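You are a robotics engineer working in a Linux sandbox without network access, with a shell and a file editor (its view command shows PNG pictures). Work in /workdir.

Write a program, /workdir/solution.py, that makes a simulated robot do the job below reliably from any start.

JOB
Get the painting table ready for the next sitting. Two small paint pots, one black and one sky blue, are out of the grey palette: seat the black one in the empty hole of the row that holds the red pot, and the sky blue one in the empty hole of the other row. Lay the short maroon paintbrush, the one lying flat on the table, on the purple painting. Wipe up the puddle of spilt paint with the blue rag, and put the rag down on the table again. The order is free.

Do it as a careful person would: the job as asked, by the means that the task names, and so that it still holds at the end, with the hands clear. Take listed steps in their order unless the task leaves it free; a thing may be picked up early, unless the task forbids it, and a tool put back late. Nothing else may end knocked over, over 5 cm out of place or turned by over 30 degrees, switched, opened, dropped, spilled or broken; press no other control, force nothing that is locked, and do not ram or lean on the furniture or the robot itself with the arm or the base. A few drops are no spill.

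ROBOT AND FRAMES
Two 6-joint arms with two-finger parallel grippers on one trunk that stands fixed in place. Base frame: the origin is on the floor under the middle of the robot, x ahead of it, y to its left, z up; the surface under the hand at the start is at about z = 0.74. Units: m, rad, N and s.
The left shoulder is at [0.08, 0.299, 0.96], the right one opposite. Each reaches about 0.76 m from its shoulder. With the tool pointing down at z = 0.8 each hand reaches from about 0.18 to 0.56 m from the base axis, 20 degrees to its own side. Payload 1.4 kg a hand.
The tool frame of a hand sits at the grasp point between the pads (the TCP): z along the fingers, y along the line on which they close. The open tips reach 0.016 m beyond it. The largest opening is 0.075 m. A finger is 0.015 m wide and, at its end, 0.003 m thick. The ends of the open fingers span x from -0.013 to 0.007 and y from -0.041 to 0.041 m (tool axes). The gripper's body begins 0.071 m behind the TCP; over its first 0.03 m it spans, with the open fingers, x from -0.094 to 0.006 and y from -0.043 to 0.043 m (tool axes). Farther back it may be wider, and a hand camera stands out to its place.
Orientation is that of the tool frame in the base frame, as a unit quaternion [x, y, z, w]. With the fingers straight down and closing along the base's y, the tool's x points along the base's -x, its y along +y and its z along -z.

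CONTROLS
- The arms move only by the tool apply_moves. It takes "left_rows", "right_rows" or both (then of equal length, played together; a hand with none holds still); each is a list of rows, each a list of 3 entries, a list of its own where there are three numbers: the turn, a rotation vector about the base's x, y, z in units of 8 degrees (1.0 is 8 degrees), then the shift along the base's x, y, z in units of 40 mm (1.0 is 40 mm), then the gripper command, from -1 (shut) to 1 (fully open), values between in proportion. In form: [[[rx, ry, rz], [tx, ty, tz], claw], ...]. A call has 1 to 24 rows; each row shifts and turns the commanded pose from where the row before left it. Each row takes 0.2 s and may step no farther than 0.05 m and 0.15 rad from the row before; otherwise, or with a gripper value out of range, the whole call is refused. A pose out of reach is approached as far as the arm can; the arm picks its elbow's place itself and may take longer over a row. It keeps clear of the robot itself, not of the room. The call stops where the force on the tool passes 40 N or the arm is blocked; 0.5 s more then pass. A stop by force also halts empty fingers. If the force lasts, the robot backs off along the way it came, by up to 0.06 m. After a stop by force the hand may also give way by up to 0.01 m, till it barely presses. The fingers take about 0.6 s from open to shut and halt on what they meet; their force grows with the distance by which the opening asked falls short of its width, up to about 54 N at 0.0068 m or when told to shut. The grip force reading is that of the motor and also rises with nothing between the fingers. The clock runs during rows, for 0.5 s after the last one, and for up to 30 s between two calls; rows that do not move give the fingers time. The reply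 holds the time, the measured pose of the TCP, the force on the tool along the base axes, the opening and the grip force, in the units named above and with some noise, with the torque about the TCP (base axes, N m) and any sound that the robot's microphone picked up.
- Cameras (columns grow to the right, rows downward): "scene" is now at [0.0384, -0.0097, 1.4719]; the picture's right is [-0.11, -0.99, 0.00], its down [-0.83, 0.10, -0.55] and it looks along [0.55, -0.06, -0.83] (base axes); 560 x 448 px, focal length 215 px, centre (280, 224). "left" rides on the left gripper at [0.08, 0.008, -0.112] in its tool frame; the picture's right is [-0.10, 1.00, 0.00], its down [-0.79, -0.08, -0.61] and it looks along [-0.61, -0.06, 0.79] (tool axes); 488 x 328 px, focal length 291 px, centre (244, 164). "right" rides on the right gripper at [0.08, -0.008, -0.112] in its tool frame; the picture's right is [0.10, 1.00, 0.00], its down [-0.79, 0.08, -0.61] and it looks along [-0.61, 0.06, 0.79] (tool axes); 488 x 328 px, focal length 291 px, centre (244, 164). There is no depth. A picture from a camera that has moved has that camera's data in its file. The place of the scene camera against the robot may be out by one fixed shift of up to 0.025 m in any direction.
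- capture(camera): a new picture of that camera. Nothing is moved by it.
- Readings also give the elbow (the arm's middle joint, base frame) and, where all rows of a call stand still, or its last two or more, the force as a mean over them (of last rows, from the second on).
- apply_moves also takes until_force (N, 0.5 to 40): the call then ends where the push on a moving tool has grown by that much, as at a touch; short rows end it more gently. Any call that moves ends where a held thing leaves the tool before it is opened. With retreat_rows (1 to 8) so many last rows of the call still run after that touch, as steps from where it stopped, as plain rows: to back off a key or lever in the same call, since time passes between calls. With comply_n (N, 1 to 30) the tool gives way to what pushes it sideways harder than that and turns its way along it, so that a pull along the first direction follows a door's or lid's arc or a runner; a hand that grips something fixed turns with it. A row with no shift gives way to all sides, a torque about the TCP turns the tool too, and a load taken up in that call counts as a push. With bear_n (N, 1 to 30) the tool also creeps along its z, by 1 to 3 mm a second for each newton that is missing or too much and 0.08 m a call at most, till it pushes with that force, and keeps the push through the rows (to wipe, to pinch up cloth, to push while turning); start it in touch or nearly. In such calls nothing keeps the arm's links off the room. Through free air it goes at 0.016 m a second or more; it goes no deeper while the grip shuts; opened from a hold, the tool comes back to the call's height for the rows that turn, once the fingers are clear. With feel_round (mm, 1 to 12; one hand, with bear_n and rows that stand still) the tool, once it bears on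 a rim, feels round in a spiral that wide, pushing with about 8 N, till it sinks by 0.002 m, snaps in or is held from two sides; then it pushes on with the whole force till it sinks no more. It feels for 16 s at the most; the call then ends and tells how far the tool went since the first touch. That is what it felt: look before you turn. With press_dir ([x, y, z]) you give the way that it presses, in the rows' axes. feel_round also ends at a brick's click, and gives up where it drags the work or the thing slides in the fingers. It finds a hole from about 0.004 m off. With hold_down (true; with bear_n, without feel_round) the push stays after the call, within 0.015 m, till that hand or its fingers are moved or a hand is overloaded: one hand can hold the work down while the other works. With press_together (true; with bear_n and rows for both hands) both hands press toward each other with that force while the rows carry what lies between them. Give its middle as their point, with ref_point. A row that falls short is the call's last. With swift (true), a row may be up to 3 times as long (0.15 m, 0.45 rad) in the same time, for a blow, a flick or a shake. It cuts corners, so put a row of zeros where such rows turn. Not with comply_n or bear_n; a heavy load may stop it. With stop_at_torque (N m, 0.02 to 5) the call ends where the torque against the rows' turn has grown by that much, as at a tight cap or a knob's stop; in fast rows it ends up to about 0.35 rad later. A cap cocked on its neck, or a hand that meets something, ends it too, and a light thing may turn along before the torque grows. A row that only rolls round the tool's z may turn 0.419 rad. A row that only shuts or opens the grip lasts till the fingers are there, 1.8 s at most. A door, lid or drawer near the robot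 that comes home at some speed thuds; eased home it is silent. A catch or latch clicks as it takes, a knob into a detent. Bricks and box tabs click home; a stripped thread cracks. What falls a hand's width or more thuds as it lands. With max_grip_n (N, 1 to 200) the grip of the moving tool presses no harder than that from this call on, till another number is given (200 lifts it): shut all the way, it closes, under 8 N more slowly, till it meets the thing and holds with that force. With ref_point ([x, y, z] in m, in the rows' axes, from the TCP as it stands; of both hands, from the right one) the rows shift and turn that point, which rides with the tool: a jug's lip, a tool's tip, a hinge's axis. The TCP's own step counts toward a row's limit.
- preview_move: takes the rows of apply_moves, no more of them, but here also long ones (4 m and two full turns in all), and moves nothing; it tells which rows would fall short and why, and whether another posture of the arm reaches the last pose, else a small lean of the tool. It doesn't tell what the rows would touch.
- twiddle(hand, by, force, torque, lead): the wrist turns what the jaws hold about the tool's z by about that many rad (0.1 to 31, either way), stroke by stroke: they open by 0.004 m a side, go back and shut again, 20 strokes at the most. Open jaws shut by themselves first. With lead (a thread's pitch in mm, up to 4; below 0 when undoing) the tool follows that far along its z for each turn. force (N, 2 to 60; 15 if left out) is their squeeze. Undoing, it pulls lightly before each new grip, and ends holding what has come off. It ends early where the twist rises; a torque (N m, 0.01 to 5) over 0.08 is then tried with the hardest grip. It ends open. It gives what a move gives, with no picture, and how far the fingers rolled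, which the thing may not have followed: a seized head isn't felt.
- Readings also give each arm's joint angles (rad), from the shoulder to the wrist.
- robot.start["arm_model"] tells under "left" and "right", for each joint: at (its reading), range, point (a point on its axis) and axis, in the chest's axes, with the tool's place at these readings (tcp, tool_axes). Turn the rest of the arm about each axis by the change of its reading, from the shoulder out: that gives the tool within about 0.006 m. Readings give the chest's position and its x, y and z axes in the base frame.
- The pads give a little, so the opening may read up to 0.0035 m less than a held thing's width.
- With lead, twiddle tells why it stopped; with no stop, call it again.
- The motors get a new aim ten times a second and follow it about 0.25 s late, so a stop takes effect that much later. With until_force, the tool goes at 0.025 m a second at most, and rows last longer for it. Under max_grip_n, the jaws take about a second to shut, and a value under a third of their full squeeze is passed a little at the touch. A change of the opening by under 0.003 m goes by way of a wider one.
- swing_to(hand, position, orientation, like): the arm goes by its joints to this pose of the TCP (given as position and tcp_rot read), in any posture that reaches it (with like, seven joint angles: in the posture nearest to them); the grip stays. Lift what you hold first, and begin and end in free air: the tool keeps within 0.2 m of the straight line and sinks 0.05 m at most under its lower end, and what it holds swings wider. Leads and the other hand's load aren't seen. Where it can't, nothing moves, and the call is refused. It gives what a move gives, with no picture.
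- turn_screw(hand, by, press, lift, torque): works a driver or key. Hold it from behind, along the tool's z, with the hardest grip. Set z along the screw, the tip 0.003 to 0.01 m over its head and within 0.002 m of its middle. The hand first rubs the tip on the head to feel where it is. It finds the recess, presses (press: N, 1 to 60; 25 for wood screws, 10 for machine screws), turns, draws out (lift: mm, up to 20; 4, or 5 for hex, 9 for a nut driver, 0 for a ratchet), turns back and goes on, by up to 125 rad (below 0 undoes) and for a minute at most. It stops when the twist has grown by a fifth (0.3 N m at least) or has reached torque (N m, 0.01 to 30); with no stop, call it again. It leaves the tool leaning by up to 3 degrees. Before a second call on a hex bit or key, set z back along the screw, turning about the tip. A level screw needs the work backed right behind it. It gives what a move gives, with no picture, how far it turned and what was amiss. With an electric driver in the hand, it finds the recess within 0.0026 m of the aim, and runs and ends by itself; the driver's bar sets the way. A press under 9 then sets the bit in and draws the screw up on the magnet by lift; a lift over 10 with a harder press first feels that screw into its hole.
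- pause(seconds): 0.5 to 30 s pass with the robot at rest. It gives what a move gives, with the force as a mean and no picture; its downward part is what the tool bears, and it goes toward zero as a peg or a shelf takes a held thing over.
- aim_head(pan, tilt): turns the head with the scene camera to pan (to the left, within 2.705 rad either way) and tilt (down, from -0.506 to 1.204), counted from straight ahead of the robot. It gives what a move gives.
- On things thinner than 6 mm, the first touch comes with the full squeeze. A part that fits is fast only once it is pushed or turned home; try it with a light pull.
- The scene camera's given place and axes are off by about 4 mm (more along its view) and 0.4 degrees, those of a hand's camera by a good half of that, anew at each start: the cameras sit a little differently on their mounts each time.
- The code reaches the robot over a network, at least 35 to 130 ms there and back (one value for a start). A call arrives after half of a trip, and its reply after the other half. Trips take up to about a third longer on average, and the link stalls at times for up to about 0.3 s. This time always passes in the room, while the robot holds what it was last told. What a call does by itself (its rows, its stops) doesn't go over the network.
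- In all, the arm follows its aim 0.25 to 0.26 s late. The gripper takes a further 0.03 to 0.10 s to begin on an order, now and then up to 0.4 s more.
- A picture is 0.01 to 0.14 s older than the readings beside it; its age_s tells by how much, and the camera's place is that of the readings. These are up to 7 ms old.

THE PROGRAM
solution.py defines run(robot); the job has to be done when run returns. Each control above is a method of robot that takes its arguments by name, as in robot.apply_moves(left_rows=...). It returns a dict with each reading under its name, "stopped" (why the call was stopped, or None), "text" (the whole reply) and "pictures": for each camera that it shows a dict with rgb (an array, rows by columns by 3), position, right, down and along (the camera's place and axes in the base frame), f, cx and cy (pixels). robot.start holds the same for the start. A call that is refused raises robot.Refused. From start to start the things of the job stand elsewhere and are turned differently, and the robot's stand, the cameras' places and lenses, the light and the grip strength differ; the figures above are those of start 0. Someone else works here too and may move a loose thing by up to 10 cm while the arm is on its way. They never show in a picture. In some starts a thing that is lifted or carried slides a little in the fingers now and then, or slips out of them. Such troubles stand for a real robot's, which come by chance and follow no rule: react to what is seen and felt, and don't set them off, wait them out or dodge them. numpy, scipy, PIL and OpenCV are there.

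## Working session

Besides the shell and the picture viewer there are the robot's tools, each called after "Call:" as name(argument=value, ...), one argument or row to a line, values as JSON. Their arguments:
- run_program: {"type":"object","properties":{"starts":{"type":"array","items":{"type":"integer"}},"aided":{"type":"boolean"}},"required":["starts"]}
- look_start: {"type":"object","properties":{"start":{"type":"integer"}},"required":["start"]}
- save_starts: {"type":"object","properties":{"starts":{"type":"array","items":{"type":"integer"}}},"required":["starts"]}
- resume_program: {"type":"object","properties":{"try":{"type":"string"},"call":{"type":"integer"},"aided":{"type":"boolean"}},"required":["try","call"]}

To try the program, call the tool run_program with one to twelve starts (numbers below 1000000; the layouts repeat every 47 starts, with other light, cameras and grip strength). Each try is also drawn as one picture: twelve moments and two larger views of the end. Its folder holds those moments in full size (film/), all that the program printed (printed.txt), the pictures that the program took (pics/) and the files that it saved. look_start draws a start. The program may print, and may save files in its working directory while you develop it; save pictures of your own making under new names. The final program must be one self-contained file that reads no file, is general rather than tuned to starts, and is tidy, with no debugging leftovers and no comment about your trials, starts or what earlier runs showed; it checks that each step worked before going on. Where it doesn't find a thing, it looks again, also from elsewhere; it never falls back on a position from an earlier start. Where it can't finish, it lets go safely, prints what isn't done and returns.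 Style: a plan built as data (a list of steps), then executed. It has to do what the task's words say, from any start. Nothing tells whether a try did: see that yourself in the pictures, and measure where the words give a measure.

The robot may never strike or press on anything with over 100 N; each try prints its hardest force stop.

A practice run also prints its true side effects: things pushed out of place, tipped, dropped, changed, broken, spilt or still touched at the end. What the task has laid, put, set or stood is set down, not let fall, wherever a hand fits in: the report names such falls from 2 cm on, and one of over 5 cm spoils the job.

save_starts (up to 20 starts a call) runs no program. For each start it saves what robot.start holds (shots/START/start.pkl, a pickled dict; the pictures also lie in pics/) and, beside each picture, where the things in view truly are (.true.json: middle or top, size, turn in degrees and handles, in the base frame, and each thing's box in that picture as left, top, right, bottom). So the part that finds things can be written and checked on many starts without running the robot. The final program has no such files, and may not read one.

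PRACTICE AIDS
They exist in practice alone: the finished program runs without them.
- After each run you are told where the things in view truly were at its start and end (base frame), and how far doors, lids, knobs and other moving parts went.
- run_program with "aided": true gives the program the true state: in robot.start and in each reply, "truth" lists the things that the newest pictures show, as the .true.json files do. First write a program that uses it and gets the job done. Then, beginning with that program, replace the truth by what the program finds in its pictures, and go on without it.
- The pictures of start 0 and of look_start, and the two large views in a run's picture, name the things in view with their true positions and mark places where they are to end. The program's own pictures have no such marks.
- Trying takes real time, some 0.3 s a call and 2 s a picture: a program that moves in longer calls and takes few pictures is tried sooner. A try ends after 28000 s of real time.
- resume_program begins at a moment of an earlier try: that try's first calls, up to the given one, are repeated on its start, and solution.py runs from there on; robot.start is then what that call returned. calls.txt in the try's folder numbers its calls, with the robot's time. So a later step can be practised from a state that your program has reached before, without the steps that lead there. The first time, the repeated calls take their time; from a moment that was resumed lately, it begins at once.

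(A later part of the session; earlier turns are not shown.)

```bash
cd /workdir; cat src/g_job.py
```

```text
# ---------------------------------------------------------------- keeping track of the table

class Survey:
    """What one picture shows of the job's things; each is None where it is not found."""

    def __init__(self, job, view, overview=None):
        self.job, self.view, self.overview = job, view, overview or self
        self.pots = {}

    @cached_property
    def top(self):
        return work_area(self.view, 0.0025, BRUSH_THICKNESS / 2)

    @cached_property
    def palette(self):
        palette, job = find_palette(self.view), self.job
        if palette:
            job.holes = job.holes or {row: palette.hole_in(row) for row in (RED_ROW, OTHER_ROW)}
            palette.empty = tuple(cell for row, cell in job.holes.items() if row not in job.seated)
            job.last_palette = palette
        return palette

    @cached_property
    def painting(self):
        top = work_area(self.view, 0.003, PAINTING_TOP)
        return find_painting(top, self.off_palette(top))

    @cached_property
    def rag(self):
        mask = rag_mask(self.top)
        return (self.top, mask) if mask.sum() * self.top.step ** 2 > 0.004 else None

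    def off_palette(self, top):
        """The table without the palette."""
        palette = self.overview.palette or self.job.last_palette
        return top.table & ~palette.covers(top.points, 0.0) if palette else top.table

    def open_table(self, top):
        """The table within reach, without the palette and the rag."""
        in_reach = np.any([top.near(arm.chain.base, 0.74) for arm in self.job.arms], axis=0)
        return self.off_palette(top) & in_reach & ~grown(rag_mask(top), 0.008 / top.step)

    def bare_table(self, top):
        """The open table without the painting."""
        painting = self.overview.painting
        return self.open_table(top) & (painting is None or painting.margin(top.points) < -0.006)

    @cached_property
    def brush(self):
        top = self.top
        part = (find_brush(top, self.open_table(top), 0.31)
                or find_brush(top, self.bare_table(top) & ~broad_things(top, 0.005), 0.17))
        return part and whole_brush(top, part)

    @cached_property
    def puddle(self):
        return find_puddle(self.top, self.bare_table(self.top))

    def pot(self, paint):
        """The middle of the rim of a pot that is not yet seated: on the table, or else by the empty holes."""
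        if paint not in self.pots:
            top, palette = work_area(self.view, 0.002, POT_HEIGHT), self.overview.palette
            score, rim = find_pot(top, paint, self.bare_table(top) & ~broad_things(top, 0.012))
            if score < paint.sure and palette:
                top = TopView(self.view, palette.middle, 0.2, 0.002, SEATED_RIM + 0.005)
                by_holes = np.any([top.near(palette.cell(cell), 0.045) for cell in self.job.holes.values()], axis=0)
                taken = np.any([top.near(palette.cell(i), 0.015) for i in range(len(CELLS)) if i not in palette.empty], axis=0)
                score, rim = max((score, rim), find_pot(top, paint, by_holes & ~taken), key=lambda found: found[0])
            self.pots[paint] = rim if score > 0.82 * paint.sure else None
        return self.pots[paint]

    def obstacles(self, but):
        """Points on the outlines of what stands on the table, but for one thing."""
        paints = [paint for paint, row in ((BLACK, RED_ROW), (SKY_BLUE, OTHER_ROW)) if row not in self.job.seated]
        parts = [rim + POT_RIM * circle(24) for rim in map(self.pot, set(paints) - {but}) if rim is not None]
        if self.palette:
            parts.append(self.top.points[self.palette.covers(self.top.points, 0.003)][::3])
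        if self.brush and but != "brush":
            parts.append(np.linspace(*self.brush.ends(), 40))
        if self.rag:
            parts.append(self.top.points[self.rag[1]][::5])
        return np.concatenate(parts + [np.zeros((0, 3))])


class Job:
    """The robot, and what it has learnt about the table so far."""

    def __init__(self, robot):
        self.robot, self.readings = robot, dict(robot.start)
        self.arms = [Arm(robot, side, self.readings) for side in ("left", "right")]
        self.camera_shift, self.cameras_matched = np.zeros(3), False
        self.last_palette, self.holes, self.seated = None, {}, set()
        self.puddle, self.spill, self.first_rag, self.wipes = None, None, None, 0
        self.latest = None

    def look_round(self, pan, tilt):
        for arm in self.arms:
            arm.park()
        self.readings.update(self.robot.aim_head(pan=pan, tilt=tilt))
        return scene_view(self.robot.capture(camera="scene")["pictures"]["scene"], self.camera_shift, self.arms)

    @property
    def survey(self):
        """The scene camera's view of the table since the arms last worked on it."""
        if self.latest is None:
            self.latest = Survey(self, self.look_round(0.0, 1.0))
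        return self.latest

    def surveys(self):
        """The overview, and then views from elsewhere: with the head turned, and from the hands."""
        yield self.survey
        for pan, tilt in ((0.5, 1.15), (-0.5, 1.15)):
            yield Survey(self, self.look_round(pan, tilt), self.survey)
        top = self.survey.top
        for arm, (x, inward, tilt) in itertools.product(self.arms, ((0.4, 0.5, 0.1), (0.24, 0.7, -0.3), (0.24, 0.0, -0.3))):
            position = at_height((x, arm.chain.base[1] * (1 - inward)), 0.2)
            if (top.table & top.near(position, 0.03)).any():
                arm.set_fingers(MAX_OPENING)
                arm.leave_park(position, tool_axes(0.0, tilt))
                view = arm.look()
                arm.park()
                yield Survey(self, view, self.survey)

    def find(self, name, seek):
        for survey in self.surveys():
            if seek(survey) is not None:
                return seek(survey)
        raise Trouble(f"{name} is not to be seen")

    def nearest_arm(self, point):
        return min(self.arms, key=lambda arm: length(flat(point - arm.chain.base)))


def match_cameras(job):
    """Sees the palette with a hand's camera too, and so learns how far the scene camera's place is out."""
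    palette, scene = job.find("the palette", lambda survey: survey.palette), job.survey.view
    holes = np.mean([palette.cell(cell) for cell in job.holes.values()], axis=0)
    arm = job.nearest_arm(holes)
    out = flat(holes - arm.chain.base)
    arm.set_fingers(MAX_OPENING)
    arm.leave_park(at_height(holes - unit(out) * max(length(out) - 0.52, 0.03), 0.11), tool_axes(heading_of(out), 0.4))
    values = locate_palette(arm.look(), palette, arm.position, np.zeros(6), 0.06)
    if values is None:
        raise Trouble("the hand's camera does not show the palette where the scene camera did")
    arm.misread = values[:3]
    start = np.r_[0, 0, 0, -flat(values[3:])]
    palette.middle = palette.middle + start[3:]
    values, _, _ = fit_edges(edge_image(scene), lambda v: palette_outline(scene.corrected(v, palette.middle), palette),
                             start, np.array([0.002, 0.002, 0.03, 0.015, 0.015, 0.015]), (2, 2, 1.5, 1.5))
    job.camera_shift, job.cameras_matched = job.camera_shift + values[3:], True


# ---------------------------------------------------------------- the pots

@dataclass
class HeldPot:
    """A pot in a hand: the middle of its rim and its axes in the tool frame."""
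    arm: Arm
    rim: np.ndarray
    axes: np.ndarray

    def see(self, view):
        """Measures the pot anew, since it may have slid or swung between the fingers, and hides it in the view."""
        position, hand = self.arm.pose

        def moved(values):
            return self.rim + [values[0], 0, values[1]], about("y", values[2]) @ self.axes

        def outline(values):
            rim, axes = moved(values)
            return pot_outline(view, position + hand @ rim, hand @ axes)

        image, spread = edge_image(view), np.array([0.0008, 0.0008, 0.04])
        values, in_sight, on_edge = best_fit(
            fit_edges(image, outline, np.zeros(3), spread, (8, 6, 4, 3, 2, 2), np.array([0.003, 0.002, 0]) * slid)
            for slid in (0, -1, 1, -2, 2))
        view.info = (in_sight.sum(), on_edge.sum())  # dbg
        if on_edge.sum() > 0.6 * in_sight.sum():
            self.rim, self.axes = moved(values)
        body = [self.rim + (radius * circle(12) - depth * UP) @ self.axes.T
                for radius, depth in ((POT_RIM, 0), (POT_FOOT, POT_HEIGHT))]
        view.hide_hull(position + np.concatenate(body) @ hand.T, 3)

    @property
    def foot(self):
        return self.rim - POT_HEIGHT * self.axes[:, 2]


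def grip_pot(arm, paint, rim, reach, floor=-math.inf):
    """Closes in on a pot by the hand's camera, grips it across its rim and lifts it."""
    axes = arm.aim[1]
    back = unit(UP - axes[:, 2])
    for gap in (0.018, 0.0, 0.0, 0.0, 0.0, None):
        fit, reach = locate_pot(arm.look(), paint, rim, reach, floor), 0.012
        if fit is None:
            raise Trouble("the pot is no longer where it was seen")
        (rim, pot_axes), (position, hand) = fit, arm.pose
        target = rim - hand @ RIM_IN_HAND
        miss = (target - position) @ hand
        if (abs(miss) < [0.0032, 0.004, 0.0027]).all() and target[2] - position[2] < 0.0018:
            break
        if gap is None and length(miss) > 0.005 or not arm.chain.reaches(target, axes):
            raise Trouble("the fingers do not get round the pot")
        if gap:
            arm.glide(arm.aim[0] + flat(target + 0.05 * back - position))
        if gap is not None:
            arm.settle(target + gap * back, 0.0018, 2)
    arm.close_on("the pot", 0.03, 0.042, 20)
    held = HeldPot(arm, (rim - position) @ hand * [1, 0, 1], hand.T @ pot_axes)
    arm.rise(LIFT)
    held.see(arm.look())
    return held


def pick_pot(arm, paint, rim, axes):
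    arm.set_fingers(POT_OPENING)
    arm.leave_park(rim - axes @ RIM_IN_HAND + 0.06 * unit(UP - axes[:, 2]), axes)
    return grip_pot(arm, paint, rim, 0.05)


def lower_into_hole(held, palette, cell, values):
    """Steers the pot's foot into a hole by the hand's camera, whose correction it keeps up to date in values."""
    arm, axes = held.arm, held.arm.aim[1]

    def mouth(reach):
        """Where the TCP would read with the foot in the middle of the hole's mouth."""
        for again in (False, True):
            if again:
                arm.rise(0.012)
            if arm.opening < 0.03:
                raise Trouble("the pot has slipped out of the fingers")
            view = arm.look()
            held.see(view)
            found = locate_palette(view, palette, arm.position, values, max(reach, 0.024 * again))
            if found is not None:
                break
        else:
            raise Trouble("the palette is not where it was seen")
        values[:], arm.misread = found, found[:3]
        position = palette.cell(cell) - values[3:] - turn(values[:3]) @ arm.pose[1] @ held.foot
        if not arm.chain.reaches(position, axes):
            raise Trouble("the hole is out of this grasp's reach")
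        return position

    target = mouth(0.12)
    if length(flat(target - arm.position)) > 0.012:
        arm.settle(target + 0.02 * UP, 0.004, 1)
        target = mouth(0.024)
    for _ in range(3):
        for height in (0.009, 0.005, 0.005, 0.005):
            arm.settle(target + height * UP, 0.0013, 2)
            target = mouth(0.008)
            if length(flat(target - arm.position)) < 0.002 and arm.position[2] < target[2] + 0.008:
                break
        arm.touch_down(target + 0.0003 * UP, past=0)
        target = mouth(0.008)
        if length(flat(target - arm.position)) < 0.003 and arm.position[2] < target[2] + 0.0025:
            return
        arm.rise(0.014 + arm.slack / 2)
    raise Trouble("the pot does not go into its hole")


def press_rim(arm, rim, axes, values):
    """Presses on the high side of a pot's rim with the shut fingers."""
    high = rim + 0.9 * POT_RIM * unit(UP - axes[2, 2] * axes[:, 2])
    target = high - values[3:] - turn(values[:3]) @ arm.pose[1] @ [0.001, 0, 0.0145]
    arm.grip(0, 5)
    arm.settle(target + 0.008 * UP, 0.0015, 3)
    arm.touch_down(target)
    arm.rise(0.02)


def see_pot_home(arm, paint, palette, cell, held, sag):
    """Puts a held pot in its hole; then looks at it, and takes it up again or presses on it till it is seated."""
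    seat, axes, values = palette.cell(cell, SEATED_RIM), arm.aim[1], np.r_[arm.misread, -sag * UP]
    filled = replace(palette, empty=tuple(other for other in palette.empty if other != cell))
    for _ in range(4):
        if held:
            lower_into_hole(held, palette, cell, values)
            arm.release(2 * POT_RIM + 0.007)
        arm.set_fingers(POT_OPENING)
        arm.glide(seat + 0.042 * UP + 0.015 * unit(flat(axes[:, 0])) - values[3:], GENTLE)
        view, held = arm.look(), None
        values = locate_palette(view, filled, arm.position, values, 0.024)
        fit = values is not None and locate_pot_at_hole(view.corrected(values, arm.position), paint, seat)
        if not fit:
            raise Trouble("the pot is not in its hole")
        rim, pot_axes = fit
        if length(rim - seat) < 0.0035 and pot_axes[2, 2] > math.cos(0.14):
            return
        if rim[2] > seat[2] + 0.004 and pot_axes[2, 2] > math.cos(0.4):
            arm.set_fingers(2 * POT_RIM + 0.012)
            held = grip_pot(arm, paint, rim - values[3:], 0.01, TABLE_Z + PALETTE_TOP - values[5])
        else:
            press_rim(arm, rim, pot_axes, values)
    raise Trouble("the pot sits askew")


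def seat_pot(job, paint, row):
    palette = job.find("the palette", lambda survey: survey.palette)
    rim = job.find("the pot", lambda survey: survey.pot(paint))
    cell = job.holes[row]
    goal = palette.cell(cell, SEATED_RIM + 0.007)
    neighbours = np.concatenate([palette.cell(i) + POT_RIM * circle(24) for i in range(len(CELLS)) if i != cell])
    in_hole = length(flat(rim - goal)) < (0.04 if palette.fullness()[cell] > 0.12 else 0.012)
    rim = goal if in_hole else rim
    on_palette = palette.covers(rim, 0.0)
    plan = plan_pot_move(job.arms, rim, neighbours if on_palette else job.survey.obstacles(paint), goal, neighbours)
    if (plan is None or plan[0] > AWKWARD) and not on_palette and bring_pot_nearer(job, paint, rim, goal):
        return
    if plan is None:
        raise Trouble("the pot or its hole is out of reach")
    _, arm, pick_axes, seat_axes = plan
    if in_hole:
        held, sag = None, 0.0
        arm.set_fingers(POT_OPENING)
        arm.leave_park(goal + 0.05 * UP, seat_axes)
    else:
        held = pick_pot(arm, paint, rim, pick_axes)
        sag = np.clip((arm.taken_from[0] + pick_axes @ held.rim - rim)[2], -0.008, 0.02)
        arm.carry(palette.cell(cell) - seat_axes @ held.foot + (0.022 + sag + 0.4 * arm.slack) * UP, seat_axes)
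    see_pot_home(arm, paint, palette, cell, held, sag)
    job.seated.add(row)


def pot_is_seated(job, paint, row):
    """Whether the hand's camera has seen it seated, and the overview does not show its hole empty again."""
    palette = job.survey.palette
    if row in job.seated and palette and palette.fullness()[job.holes[row]] < 0.05 and job.survey.pot(paint) is not None:
        job.seated.discard(row)
        job.latest = None
    return row in job.seated


def bring_pot_nearer(job, paint, rim, hole):
    """Moves a pot that no good grasp takes straight to its hole to a free place; tells whether there was one."""
    survey, base = job.survey, job.nearest_arm(hole).chain.base
    top, obstacles = survey.top, survey.obstacles(paint)
    free = survey.bare_table(top) & is_table(np.nan_to_num(top.tone)) & (warmth(top) < 0.015)
    free = grown(grown(grown(free, 2), -2), -0.04 / top.step) & top.near(base, 0.45) & (top.points[..., 0] > 0.31)
    spots = top.points[::8, ::8][free[::8, ::8]]
    for spot in sorted(spots, key=lambda spot: length(spot - rim))[:8]:
        plan = length(spot - rim) > 0.03 and plan_pot_move(job.arms, rim, obstacles, at_height(spot, POT_HEIGHT), obstacles)
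        if plan:
            _, arm, pick_axes, place_axes = plan
            pick_pot(arm, paint, rim, pick_axes)
            arm.set_down(at_height(spot, arm.taken_from[0][2] - TABLE_Z), place_axes)
            arm.release(POT_OPENING)
            return True
    return False


# ---------------------------------------------------------------- the brush

def pick_brush(grasp, brush):
    """Lines the fingers up with the brush by the hand's camera and grips it at the table's level."""
    arm = grasp.arm
    position, axes = grasp.pose(brush.middle, grasp.heading, grasp.lean)
    arm.set_fingers(MAX_OPENING)
    arm.leave_park(position + 0.06 * UP, axes)
    for gap in (0.025, 0.009):
        brush = locate_brush(arm.look(), brush, position + axes @ BRUSH_IN_HAND)
        if brush is None:
            raise Trouble("the brush is no longer where it was seen")
        grasp.heading += wrapped(2 * (brush.heading - grasp.heading)) / 2
        position, axes = grasp.pose(brush.middle, grasp.heading, grasp.lean)
        if not arm.chain.reaches(position, axes):
            raise Trouble("the brush is out of this grasp's reach")
        arm.set_fingers(BRUSH_OPENING if gap < 0.02 else POT_OPENING)
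        arm.carry(position + gap * UP + arm.aim[0] - arm.position, axes, 2 * GENTLE)
    arm.touch_down(position)
    arm.ease()
    arm.close_on("the brush", 0.002, 0.013, 20)
    arm.rise(LIFT)


def lay_brush(job):
    painting = job.find("the painting", lambda survey: survey.painting)
    brush = job.find("the brush", lambda survey: survey.brush)
    grasp = plan_brush_move(job.arms, brush, job.survey.obstacles("brush"), painting)
    if grasp is None:
        raise Trouble("no grasp takes the brush to the painting")
    pick_brush(grasp, brush)
    laying = plan_laying(grasp, painting, grasp.arm.aim)
    if laying is None:
        raise Trouble("the painting is out of this grasp's reach")
    grasp.arm.set_down(*laying[1:])
    grasp.arm.release(0.022)


def brush_is_laid(job):
    painting, brush = job.survey.painting, job.survey.brush
    return bool(painting and brush and painting.margin(brush.ends()).min() > -0.005)


# ---------------------------------------------------------------- the puddle

FEW_DROPS = 160  # square millimetres of smear


def mark_puddle(job):
    """Notes the puddle's whole extent, which may be harder to see later."""
    job.puddle = job.spill = job.find("the puddle", lambda survey: survey.puddle)


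def pinch_rag(job, path):
    """Pinches up a fold of the rag with an arm that can also wipe along the path; returns the arm."""
    rag = job.find("the rag", lambda survey: survey.rag)
    job.first_rag = job.first_rag or rag
    plans = [(*plan_pinch(arm, *rag), arm) for arm in job.arms]
    cost, position, axes, arm = cheapest((cost + plan_wiping(arm.chain, path)[0], position, axes, arm)
                                         for cost, position, axes, arm in plans)
    if cost == math.inf:
        raise Trouble("no arm reaches both the rag and the puddle")
    arm.set_fingers(RAG_OPENING)
    arm.leave_park(position + 0.06 * UP, axes)
    arm.settle(position + 0.02 * UP, 0.003, 1)
    arm.touch_down(position)
    arm.close_on("the rag", 0.0015, 0.025, 200)
    return arm


def place_for_rag(job, arm):
    """The hand's pose for putting the rag back where it lay at first, clear of the wiped place."""
    cost, position, axes = plan_pinch(arm, *job.first_rag)
    if cost == math.inf:
        return arm.taken_from
    return flat(arm.chain.drawn_in(position, axes)) + arm.taken_from[0][2] * UP, axes


def paint_left(job, arm):
    """The places round where the puddle lay at which the hand's camera still shows paint.

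    There is one to a square millimetre of smear, and three to one of a wet drop. The camera looks past the open
    fingers and past the shut ones. Smears that outlast three wipes are taken for dry stains.
    """
    middle, overview = at_height(job.puddle.mean(axis=0), 0), job.survey
    table = grown(overview.bare_table(overview.top) | overview.top.near(middle, 0.07), -0.008 / overview.top.step)
    table &= grown(overview.top.table, -0.04 / overview.top.step)
    arm.set_fingers(MAX_OPENING)
    arm.glide(arm.chain.above(arm.aim[0]), FAST * 0.7)
    arm.carry(*plan_look(arm.chain, middle), FAST * 0.7)
    first = TopView(arm.look(), middle, 0.19, 0.001)
    arm.grip(0.004)
    top = TopView(arm.look(), middle, 0.19, 0.001)
    top.tone = np.where(grown(first.seen, -4)[..., None], first.tone, top.tone)
    zone = (sample(table.astype(np.float32), overview.top.pixel(top.points)) > 0.5) & ~grown(hull_of(rag_mask(top)), 5)
    drops = find_drops(top) & zone & top.near(middle, 0.19)
    smears = find_smears(top) & zone & top.near(middle, 0.16) & (job.wipes < 3)
    arm.info = (top, drops | smears, zone)  # dbg
    return np.r_[np.repeat(top.points[drops], 3, axis=0), top.points[smears]]


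def wipe_puddle(job):
    if job.puddle is None:
        mark_puddle(job)
    path = kept_inside(job.survey.top, spiral_over(job.spill), 0.085)
    arm = pinch_rag(job, path)
    _, axes, path = plan_wiping(arm.chain, path)
    arm.rise(LIFT)
    arm.carry(path[0] + LIFT * UP, axes, GENTLE)
    arm.glide(path[0] + 0.006 * UP, GENTLE)
    arm.touch_down(path[0])
    arm.ease()
    arm.stroke(flat(path) + arm.aim[0][2] * UP)
    job.wipes += 1
    arm.set_down(*place_for_rag(job, arm))
    arm.release(RAG_OPENING)
    job.spill = paint_left(job, arm)


def puddle_is_gone(job):
    return job.spill is not None and len(job.spill) < FEW_DROPS
```

Call:
resume_program(
  try="021_start212",
  call=84,
)

```text
start 212: the program ran to its end; ended at 193 s after 29 calls; force stops 0; side effects: spilled 4 ml or g; something was spilt; picture: runs/022_start212/film.png
truly, at the start (base frame, m): black paint pot middle [0.4, 0.025, 0.748], turned 129.0 degrees; near right palette socket top [0.603, -0.092, 0.743], turned 135.0 degrees; sky blue paint pot middle [0.449, -0.037, 0.748], turned 171.0 degrees; far right palette socket top [0.572, -0.121, 0.743], turned 135.0 degrees; short maroon paintbrush middle [0.293, -0.144, 0.744], turned 108.0 degrees; painted canvas panel middle [0.549, -0.472, 0.742], turned -136.0 degrees; paint rag middle [0.705, 0.044, 0.749]; painting table top [0.59, -0.144, 0.74], turned 135.0 degrees; mauve paint pot middle [0.601, -0.151, 0.751], turned -40.0 degrees; pink paint pot middle [0.63, -0.181, 0.751], turned -77.0 degrees; grey paint pot middle [0.632, -0.122, 0.751], turned -77.0 degrees; ice blue paint pot middle [0.659, -0.212, 0.751], turned 71.0 degrees; paint palette middle [0.66, -0.182, 0.748], turned 134.0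 degrees; red paint pot middle [0.661, -0.152, 0.751], turned -114.0 degrees; violet paint pot middle [0.689, -0.242, 0.751], turned -3.0 degrees; coral paint pot middle [0.69, -0.183, 0.751], turned -40.0 degrees
truly, at the end (base frame, m): black paint pot middle [0.603, -0.092, 0.751], turned 68.0 degrees; near right palette socket top [0.603, -0.092, 0.743], turned 135.0 degrees; far right palette socket top [0.572, -0.121, 0.743], turned 135.0 degrees; short maroon paintbrush middle [0.293, -0.144, 0.744], turned 108.0 degrees; painted canvas panel middle [0.549, -0.472, 0.742], turned -136.0 degrees; paint rag middle [0.705, 0.044, 0.749]; painting table top [0.59, -0.144, 0.74], turned 135.0 degrees; tablet middle [0.535, 0.506, 1.034], turned 137.0 degrees
The painting table is ready.
```

```bash
cd /workdir; cat src/e_move.py src/z_run.py dbg.py
```

```text
# ---------------------------------------------------------------- moving

FAST, CARRY, GENTLE = 0.048, 0.022, 0.008
LIFT = 0.033
PARKED = np.array([0.6, -0.8, 1.6, 0.77, 0.0, 0.0])


class Arm:
    """One arm: keeps track of its commanded pose (the aim) and turns paths into rows."""

    def __init__(self, robot, side, readings):
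        self.robot, self.side, self.readings = robot, side, readings
        self.chain = Chain(robot.start["arm_model"][side], np.array(robot.start["chest position"]))
        self.aim = self.pose
        self.claw = 1.0
        self.parked = False
        self.taken_from = None
        self.camera_axes, self.camera_places = None, []
        self.misread = np.zeros(3)

    @property
    def pose(self):
        return tool_pose(self.readings, self.side)

    @property
    def position(self):
        return self.pose[0]

    @property
    def opening(self):
        return self.readings[f"{self.side}_gripper_width"]

    @property
    def support(self):
        """The upward force on the tool."""
        return self.readings[f"{self.side}_ft_force"][2]

    @property
    def slack(self):
        """How far friction can leave the tool from its aim; beyond that the arm presses on something."""
        return 0.004 + 0.028 * length(flat(self.position - self.chain.base))

    def look(self):
        """A view from the hand's camera, placed by how it sees the fingers, with what the gripper covers hidden."""
        view, (position, axes) = View(self.robot.capture(camera=self.side)["pictures"][self.side]), self.pose
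        if self.camera_axes is None:
            self.camera_axes = axes.T @ view.axes
        view.axes = axes @ self.camera_axes
        offset = camera_offset(view, position, axes, self.opening) if self.opening > 0.05 else None
        if offset is not None:
            self.camera_places.append((view.origin - position) @ axes + offset)
        if self.camera_places:
            view.origin = position + axes @ np.median(self.camera_places, axis=0)
        hide_gripper(view, position, axes, self.opening)
        view.balance()
        return view

    def rows(self, poses):
        return {f"{self.side}_rows": [
            [(turn_between(a[1], b[1]) / math.radians(8)).tolist(), ((b[0] - a[0]) / 0.04).tolist(), self.claw]
            for a, b in zip([self.aim] + poses, poses)]}

    def gets_to(self, position, axes):
        """Whether the robot itself finds the pose in reach, also a little nearer to its own body."""
        over = self.chain.joints(self.chain.above(position), axes)
        turned = np.r_[over[0], PARKED[1:]]
        way = [self.chain.pose(joints) for joints in np.r_[np.linspace(self.chain.joints(*self.aim), turned, 3)[1:],
                                                           np.linspace(turned, over, 6)[1:]]]
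        descent = [(position + [-0.008, 0, height], axes) for height in (0.06, 0.03, -0.004)]
        short = re.search(r"fall short: row ([\d, ]+)", self.robot.preview_move(**self.rows(way + descent))["text"])
        return short is None or int(short[1].split(",")[-1]) <= len(way)

    def play(self, poses, **options):
        """Moves through the poses, one row each."""
        self.parked = False
        for first in range(0, len(poses), 24):
            chunk = poses[first:first + 24]
            self.readings.update(self.robot.apply_moves(**self.rows(chunk), **options))
            self.aim = chunk[-1]
            if not self.readings["stopped"] and length(self.aim[0] - self.position) > 0.06:
                self.readings.update(self.robot.pause(seconds=2))
            if self.readings["stopped"] or length(self.aim[0] - self.position) > 0.06:
                self.aim = self.pose
                if "left the tool" in (self.readings["stopped"] or ""):
                    self.taken_from = None
                raise Trouble(f"the {self.side} arm was stopped: {self.readings['stopped'] or 'it fell short'}")

    def follow(self, pose_at, speed):
        """Moves along a path, starting and ending gently, at most so many metres a row."""
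        for count in itertools.count(1):
            shares = np.linspace(0, 1, count + 1)
            poses = [pose_at(share) for share in 0.5 * shares + 0.25 * (1 - np.cos(math.pi * shares))]
            if all(length(b[0] - a[0]) < speed and length(turn_between(a[1], b[1])) < min(0.145, 6 * speed)
                   for a, b in zip(poses, poses[1:])):
                return self.play(poses[1:])

    def swing(self, joints):
        start = self.chain.joints(*self.aim)
        self.follow(lambda share: self.chain.pose(start + share * (joints - start)), FAST)

    def glide(self, position, speed=CARRY):
        start, axes = self.aim
        self.follow(lambda share: (start + share * (position - start), axes), speed)

    def carry(self, position, axes, speed=CARRY):
        ends = self.aim, (position, axes)
        self.follow(self.chain.open_path(*ends) or self.chain.level_path(*ends), speed)

    def stroke(self, corners, speed=0.018):
        """Moves at an even speed from corner to corner."""
        start, axes = self.aim
        legs = [np.linspace(a, b, math.ceil(length(b - a) / speed) + 1)[1:] for a, b in zip([start, *corners], corners)]
        self.play([(position, axes) for position in np.concatenate(legs)])

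    def settle(self, position, tolerance=0.0012, rounds=4):
        """Corrects the aim till the readings are at the position; friction leaves the least error from above."""
        for gain in (1.0, 0.8, 0.8, 0.8)[:rounds]:
            error = position - self.position
            if length(flat(error)) < tolerance and abs(error[2]) < 1.5 * tolerance:
                break
            lead = self.aim[0] - self.position - (1 - gain) * error
            self.glide(position + lead.clip(-self.slack, self.slack), 2 * GENTLE)

    def touch_down(self, position, past=0.015):
        """Comes down in small steps toward and at most so far past a position, till the hand stops following."""
        heights, free = [self.position[2]], np.clip(self.support, 0, 6)
        while self.position[2] > position[2] - past:
            self.glide(self.aim[0] + 0.5 * flat(position - self.position).clip(-0.002, 0.002) - 0.003 * UP, GENTLE)
            heights.append(self.position[2])
            stalled = len(heights) > 2 and heights[-3] - heights[-1] < 0.0018
            lead = min(heights[-1], position[2] + 0.005) - self.aim[0][2]
            if lead > (0.65 * self.slack if stalled else self.slack + 0.004) or self.support > free + 10:
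                break

    def ease(self):
        """Takes most of the pressure off what the hand has come down on."""
        self.glide(flat(self.aim[0]) + max(self.position[2] - 0.3 * self.slack, self.aim[0][2]) * UP, 2 * GENTLE)

    def rise(self, distance):
        """Lifts the hand from where it has got to."""
        height = self.position[2] + distance
        self.glide(flat(self.aim[0]) + height * UP)
        if self.position[2] < height - 0.005:
            self.glide(self.aim[0] + (height - self.position[2]) * UP)

    def set_fingers(self, opening):
        self.claw = float(np.clip(2 * opening / MAX_OPENING - 1, -1, 1))

    def grip(self, opening, force=200):
        self.set_fingers(opening)
        self.play([self.aim] * 3, max_grip_n=force)

    def close_on(self, name, least, most, force):
        """Shuts the fingers, and checks that what they hold is between so many metres wide."""
        self.taken_from = self.chain.drawn_in(self.position, self.aim[1]), self.aim[1]
        self.grip(0, force)
        if not least < self.opening < most:
            self.taken_from = None
            raise Trouble(f"the fingers missed {name}")

    def release(self, opening):
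        """Opens the fingers and lifts them clear."""
        self.taken_from = None
        self.grip(opening)
        self.rise(0.03)

    def set_down(self, position, axes):
        """Carries what the hand holds to a place, low over the table, and lowers it till it bears."""
        self.rise(max(position[2] + LIFT - self.position[2], 0))
        self.carry(position + (LIFT + 0.3 * self.slack) * UP, axes)
        self.settle(position + 0.008 * UP, 0.003, 1)
        self.touch_down(position)
        self.ease()

    def let_go(self):
        """Puts back whatever is still in the hand, and backs away."""
        place, self.taken_from = self.taken_from, None
        if place is not None and self.opening > 0.0015:
            self.set_down(*place)
        if not self.parked:
            self.release(max(self.opening + 0.012, 0.025))

    def leave_park(self, position, axes):
        """Turns toward a place while folded up, then comes down over it."""
        over = self.chain.joints(self.chain.above(position), axes)
        self.swing(np.r_[over[0], PARKED[1:]])
        self.swing(over)
        self.glide(position, FAST * 0.7)

    def park(self):
        """Folds the arm up and turns it aside, out of the scene camera's sight."""
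        if not self.parked:
            if self.position[2] < TABLE_Z + 0.13:
                self.glide(self.chain.above(self.aim[0]), FAST * 0.7)
            self.swing(np.r_[self.chain.joints(*self.aim)[0], PARKED[1:]])
            self.swing(PARKED * [1 if self.side == "left" else -1, 1, 1, 1, 1, 1])
            self.parked = True


# ---------------------------------------------------------------- the plan

@dataclass
class Step:
    name: str
    do: object
    is_done: object
    arguments: tuple = ()
    tries: int = 6


PLAN = [
    Step("match the cameras on the palette", match_cameras, lambda job: job.cameras_matched, tries=2),
    Step("mark the puddle's outline", mark_puddle, lambda job: job.puddle is not None, tries=1),
    Step("seat the black pot in the red pot's row", seat_pot, pot_is_seated, (BLACK, RED_ROW)),
    Step("seat the sky blue pot in the other row", seat_pot, pot_is_seated, (SKY_BLUE, OTHER_ROW)),
    Step("lay the brush on the painting", lay_brush, brush_is_laid),
    Step("wipe up the puddle and put the rag down", wipe_puddle, puddle_is_gone, tries=5),
]


def guarded(job, name, action):
    """Runs an action; where it goes wrong, says so and frees the hands. Returns its result, or None."""
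    try:
        return action()
    except (Trouble, job.robot.Refused) as trouble:
        print(f"{name}: {trouble}")
    for arm in job.arms:
        for _ in range(3):
            try:
                arm.let_go()
                break
            except (Trouble, job.robot.Refused) as trouble:
                print(f"letting go: {trouble}")
    return None


def run(robot):
    job = Job(robot)
    tries = {step.name: step.tries for step in PLAN}

    def open_steps():
        return (step for step in PLAN if not guarded(job, step.name, lambda: step.is_done(job, *step.arguments)))

    while step := next((step for step in open_steps() if tries[step.name]), None):
        tries[step.name] -= 1
        guarded(job, step.name, lambda: step.do(job, *step.arguments))
        if not all(arm.parked for arm in job.arms):
            job.latest = None
    undone = [step.name for step in open_steps()]
    for arm in job.arms:
        guarded(job, "clear the hands", arm.park)
    print("Not done: " + "; ".join(undone) if undone else "The painting table is ready.")

# ---- debugging wrapper
import pickle, os, time, traceback
np.set_printoptions(suppress=True,linewidth=200)
LOG=[]; TR=open('trace.txt','w'); CLOCK=[0]; NP=[0]; NC=[0]
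def note(*a): print('%5.1f c%d'%(CLOCK[0],NC[0]),*a,file=TR,flush=True)
def mm(v): return '['+' '.join('%.1f'%x for x in np.asarray(v)*1e3)+']'
def dg(v): return '['+' '.join('%.1f'%x for x in np.degrees(v))+']'
class Spy:
    def __init__(s,robot): s.robot=robot; s.start=robot.start; s.Refused=robot.Refused
    def __getattr__(s,name):
        f=getattr(s.robot,name)
        def call(**kw):
            r=f(**kw); d=dict(r); NC[0]+=1; CLOCK[0]=d.get('clock',CLOCK[0])
            if name=='capture': NP[0]+=1
            if d.get('stopped'): note('STOPPED',d['stopped'])
            if 'sound' in d or 'thud' in d['text']: note('SOUND',d.get('sound') or d['text'][-150:])
            if name!='preview_move': LOG.append(('shot' if name=='capture' else 'move',d))
            return r
        return call
def dump(): pickle.dump(LOG,open('log.pkl','wb'))
def thing(r,name):
    for t in r['truth']:
        if t['name']==name: return t
def overlay(view,pixels,tag,col=(0,255,0)):
    if not hasattr(view,'im'): view.im=[cv2.resize(view.rgb.astype(np.uint8),None,fx=2,fy=2,interpolation=cv2.INTER_CUBIC),NP[0]-1]
    for x in np.clip(pixels,-999,9999): cv2.circle(view.im[0],tuple((x*2-.5).round().astype(int).tolist()),1,col,-1)
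    cv2.imwrite('ov_%03d.jpg'%view.im[1],view.im[0][::-1,::-1,::-1] if view.rgb.shape[0]<400 else view.im[0][...,::-1])
def wrap_fn(name,after,owner=None):
    f=getattr(owner,name) if owner else globals()[name]
    def g(*a,**k):
        r=f(*a,**k); after(r,*a,**k); return r
    if owner: setattr(owner,name,g)
    else: globals()[name]=g
def _pal(r,view,palette,pivot,start,reach):
    note(' p%d palette'%(NP[0]-1),None if r is None else dg(r[:3])+mm(r[3:]),'%d %d'%view.info)
    overlay(view,np.zeros((0,2)) if r is None else palette_outline(view.corrected(r,pivot),palette)[0],'')
def _pot(r,view,paint,guesses,spread,floor,*a):
    note(' p%d pot'%(NP[0]-1),None if r is None else mm(r[0])+dg(r[1][:2,2]),'%d %d'%view.info,'guess',mm(guesses[0][:3]))
    overlay(view,pot_outline(view,*(r or (guesses[0][:3],np.eye(3))),floor)[0][::2],'',(255,0,0) if r is None else (255,255,0))
def _held(r,h,v):
    note('   held',mm(h.rim),dg(h.axes[:,2]),'%d %d'%v.info,'tcp',mm(h.arm.position)); p,R=h.arm.pose
    overlay(v,pot_outline(v,p+R@h.rim,R@h.axes)[0][::2],'',(255,255,0))
def _bar(b): return None if b is None else '%s h%.2f L%.0f'%(mm(b.middle),b.heading,b.size[0]*1e3)
def _brush(r,v,b,grip):
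    note(' p%d brush'%(NP[0]-1),_bar(r),'%.2f'%v.info[0],_bar(v.info[1]))
    overlay(v,v.project(np.linspace(*(r or b).ends(),20)),'',(255,255,0) if r else (255,0,0))
def _top(top,masks,name):
    im=np.ascontiguousarray((np.nan_to_num(top.tone)*200).clip(0,255).astype(np.uint8)); k=max(1,480//len(im)); im=cv2.resize(im,None,fx=k,fy=k,interpolation=cv2.INTER_CUBIC)
    for m,c in zip(masks,((0,255,0),(255,255,0))): cv2.drawContours(im,cv2.findContours(cv2.resize(m.astype(np.uint8),None,fx=k,fy=k,interpolation=0),cv2.RETR_LIST,1)[0],-1,c,1)
    cv2.imwrite('%s_%03d.png'%(name,NP[0]-1),im.transpose(1,0,2)[::-1,::-1,::-1])
def _left(r,job,arm): note(' p%d paint left'%(NP[0]-1),len(r)); _top(arm.info[0],arm.info[1:],'left')
wrap_fn('locate_palette',_pal); wrap_fn('fit_pot',_pot); wrap_fn('locate_brush',_brush); wrap_fn('paint_left',_left)

wrap_fn('settle',lambda r,a,p,*x:note('settle',mm(p),'err',mm(a.position-p),'lag',mm(a.position-a.aim[0])),Arm)
wrap_fn('touch_down',lambda r,a,p,**k:note('touch',mm(p),'err',mm(a.position-p),'lag',mm(a.position-a.aim[0]),'f',a.support),Arm)
wrap_fn('stroke',lambda r,a,c:note('stroke',len(c),mm(c[-1]),'err',mm(a.position-c[-1]),'w',a.opening,'f',a.support),Arm)
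wrap_fn('grip',lambda r,a,o,*x:note('grip',a.side,'%.3f'%o,'->',a.opening,a.readings[a.side+'_finger_force'],mm(a.position)),Arm)
wrap_fn('see',_held,HeldPot)
wrap_fn('match_cameras',lambda r,j:note('shift',mm(j.camera_shift)))
def _eul(R): h,l,t=Rotation.from_matrix(R@about('y',-math.pi)).as_euler('ZXY'); return 'h%.2f t%.2f l%.2f'%(h,-t,l)
wrap_fn('plan_pot_move',lambda r,arms,rim,o,goal,*a:note('PLAN pot',mm(rim),mm(goal),*(('%.2f'%r[0],r[1].side,_eul(r[2]),_eul(r[3])) if r else [None])))
wrap_fn('plan_brush_move',lambda g,arms,b,o,pa:note('PLAN brush',_bar(b),'on',_bar(pa),g and (g.arm.side,round(g.heading,2),g.tilt,g.lean,g.ahead)))
wrap_fn('plan_pinch',lambda r,arm,*a:r[0]<9 and note('PLAN pinch',arm.side,'%.2f'%r[0],mm(r[1]),_eul(r[2])))
wrap_fn('plan_wiping',lambda r,c,sp:r[0]<9 and note('PLAN wipe %.2f'%r[0],_eul(r[1]),len(sp),mm(sp[0])))
def _laid(r,j): s=j.survey; note('laid?',r,_bar(s.brush),'%.2f'%s.top.score,s.brush and s.painting and mm(s.painting.margin(s.brush.ends())))
wrap_fn('brush_is_laid',_laid)
for _s in PLAN:
    _s.do=globals()[_s.do.__name__]; _s.is_done=globals().get(_s.is_done.__name__,_s.is_done)
_print=print
def print(*a,**k):
    if 'file' not in k: _print('%5.1f c%d'%(CLOCK[0],NC[0]),'PRINT',*a,file=TR,flush=True)
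    _print(*a,**k)
_run=run
def run(robot):
    try: _run(Spy(robot))
    finally: dump()
wrap_fn('camera_offset',lambda r,*a:note('   camoff',None if r is None else mm(r)) if NP[0]<3 else 0)
```

```bash
cd /workdir; cat runs/022_start212/trace.txt; ls runs/022_start212
```

```text
149.7 c3 PLAN pot [572.2 -121.7 765.5] [572.2 -121.7 765.5] 1.59 right h0.73 t0.42 l0.00 h0.03 t0.42 l0.00
163.8 c8    camoff None
163.8 c8  p1 palette [-0.7 -1.0 3.4][-0.7 -2.1 -3.5] 145 107
163.8 c8  p1 pot [570.1 -121.9 762.8][19.0 -26.2] 104 66 guess [572.2 -121.7 761.5]
170.6 c9 grip right 0.000 -> 0.0 4.0 [557.1 -124.5 795.0]
173.2 c12 settle [557.5 -108.6 797.6] err [-1.4 -0.3 -1.9] lag [3.3 -0.8 6.3]
180.0 c20 touch [557.5 -108.6 789.6] err [0.1 -0.1 -15.4] lag [3.3 -0.3 8.8] f 2.6
182.8 c24  p2 palette [0.1 -3.2 2.9][-0.5 0.1 -4.9] 176 126
182.8 c24  p2 pot [571.2 -121.1 756.7][-1.7 -1.2] 104 84 guess [572.2 -121.7 758.5]
193.3 c29 PRINT The painting table is ready.
calls.txt
film
film.png
log.pkl
ov_001.jpg
ov_002.jpg
pics
printed.txt
solution.py
trace.txt
```

View /workdir/runs/022_start212/film.png

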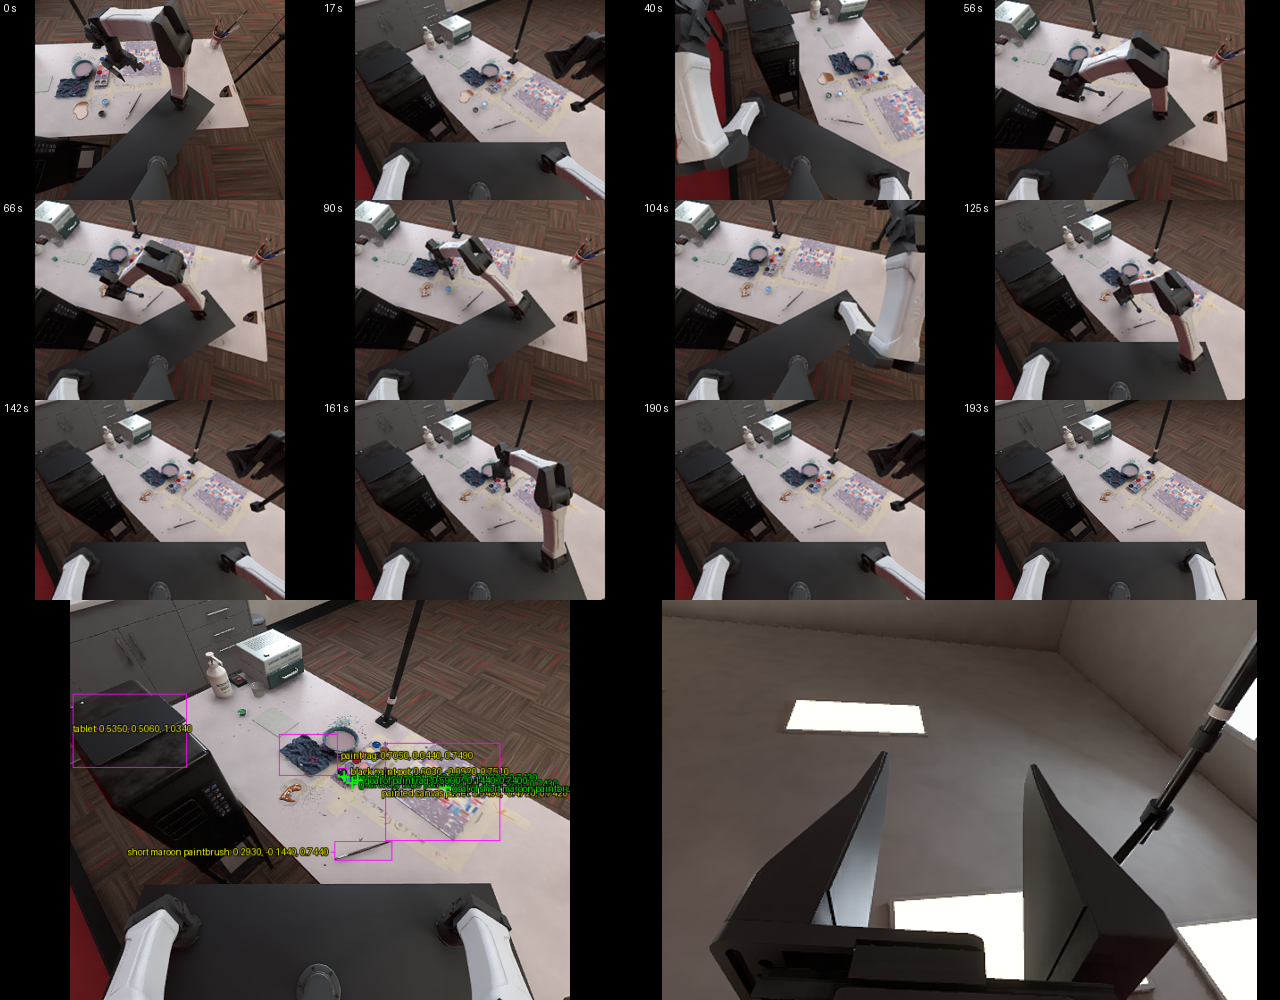

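View /workdir/runs/022_start212/ov_002.jpg

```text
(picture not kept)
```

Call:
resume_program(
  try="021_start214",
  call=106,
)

```text
start 214: the program ran to its end; ended at 247 s after 30 calls; force stops 0; side effects: spilled 8 ml or g; something was spilt; picture: runs/023_start214/film.png
truly, at the start (base frame, m): black paint pot middle [0.416, 0.102, 0.748], turned -136.0 degrees; near right palette socket top [0.603, -0.092, 0.743], turned 135.0 degrees; sky blue paint pot middle [0.441, -0.008, 0.748], turned -133.0 degrees; far right palette socket top [0.572, -0.121, 0.743], turned 135.0 degrees; short maroon paintbrush middle [0.253, -0.193, 0.744], turned -130.0 degrees; painted canvas panel middle [0.43, -0.378, 0.742], turned 88.0 degrees; paint rag middle [0.705, 0.044, 0.749]; painting table top [0.59, -0.144, 0.74], turned 135.0 degrees; mauve paint pot middle [0.601, -0.151, 0.751], turned -40.0 degrees; pink paint pot middle [0.63, -0.181, 0.751], turned -77.0 degrees; grey paint pot middle [0.632, -0.122, 0.751], turned -77.0 degrees; ice blue paint pot middle [0.659, -0.212, 0.751], turned 71.0 degrees; paint palette middle [0.66, -0.182, 0.748], turned 134.0 degrees; red paint pot middle [0.661, -0.152, 0.751], turned -114.0 degrees; coral paint pot middle [0.69, -0.183, 0.751], turned -40.0 degrees; violet paint pot middle [0.689, -0.242, 0.751], turned -3.0 degrees
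truly, at the end (base frame, m): black paint pot middle [0.575, -0.07, 0.756], turned -180.0 degrees; near right palette socket top [0.603, -0.092, 0.743], turned 135.0 degrees; sky blue paint pot middle [0.572, -0.121, 0.751], turned -167.0 degrees; far right palette socket top [0.572, -0.121, 0.743], turned 135.0 degrees; short maroon paintbrush middle [0.253, -0.193, 0.744], turned -130.0 degrees; painted canvas panel middle [0.43, -0.378, 0.742], turned 88.0 degrees; paint rag middle [0.705, 0.044, 0.749]; painting table top [0.59, -0.144, 0.74], turned 135.0 degrees; tablet middle [0.535, 0.506, 1.034], turned 136.0 degrees
The painting table is ready.
```

Call:
resume_program(
  try="021_start210",
  call=90,
)

```text
start 210: the program ran to its end; ended at 201 s after 13 calls; force stops 0; side effects: spilled 4 ml or g; something was spilt; picture: runs/024_start210/film.png
truly, at the start (base frame, m): black paint pot middle [0.402, 0.082, 0.748], turned 16.0 degrees; near right palette socket top [0.603, -0.092, 0.743], turned 135.0 degrees; sky blue paint pot middle [0.409, -0.174, 0.748], turned -38.0 degrees; far right palette socket top [0.572, -0.121, 0.743], turned 135.0 degrees; short maroon paintbrush middle [0.294, -0.17, 0.744], turned 54.0 degrees; painted canvas panel middle [0.503, -0.45, 0.742], turned -132.0 degrees; paint rag middle [0.705, 0.044, 0.749]; painting table top [0.59, -0.144, 0.74], turned 135.0 degrees; mauve paint pot middle [0.601, -0.151, 0.751], turned -40.0 degrees; pink paint pot middle [0.63, -0.181, 0.751], turned -77.0 degrees; grey paint pot middle [0.632, -0.122, 0.751], turned -77.0 degrees; ice blue paint pot middle [0.659, -0.212, 0.751], turned 71.0 degrees; paint palette middle [0.66, -0.182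, 0.748], turned 134.0 degrees; red paint pot middle [0.661, -0.152, 0.751], turned -114.0 degrees; violet paint pot middle [0.689, -0.242, 0.751], turned -3.0 degrees; coral paint pot middle [0.69, -0.183, 0.751], turned -40.0 degrees
truly, at the end (base frame, m): black paint pot middle [0.603, -0.092, 0.751], turned -40.0 degrees; near right palette socket top [0.602, -0.092, 0.743], turned 135.0 degrees; sky blue paint pot middle [0.578, -0.122, 0.757], turned -62.0 degrees; far right palette socket top [0.572, -0.121, 0.743], turned 135.0 degrees; short maroon paintbrush middle [0.294, -0.17, 0.744], turned 54.0 degrees; painted canvas panel middle [0.503, -0.45, 0.742], turned -132.0 degrees; paint rag middle [0.705, 0.044, 0.749]; painting table top [0.59, -0.144, 0.74], turned 135.0 degrees; tablet middle [0.535, 0.506, 1.034], turned 137.0 degrees
The painting table is ready.
```

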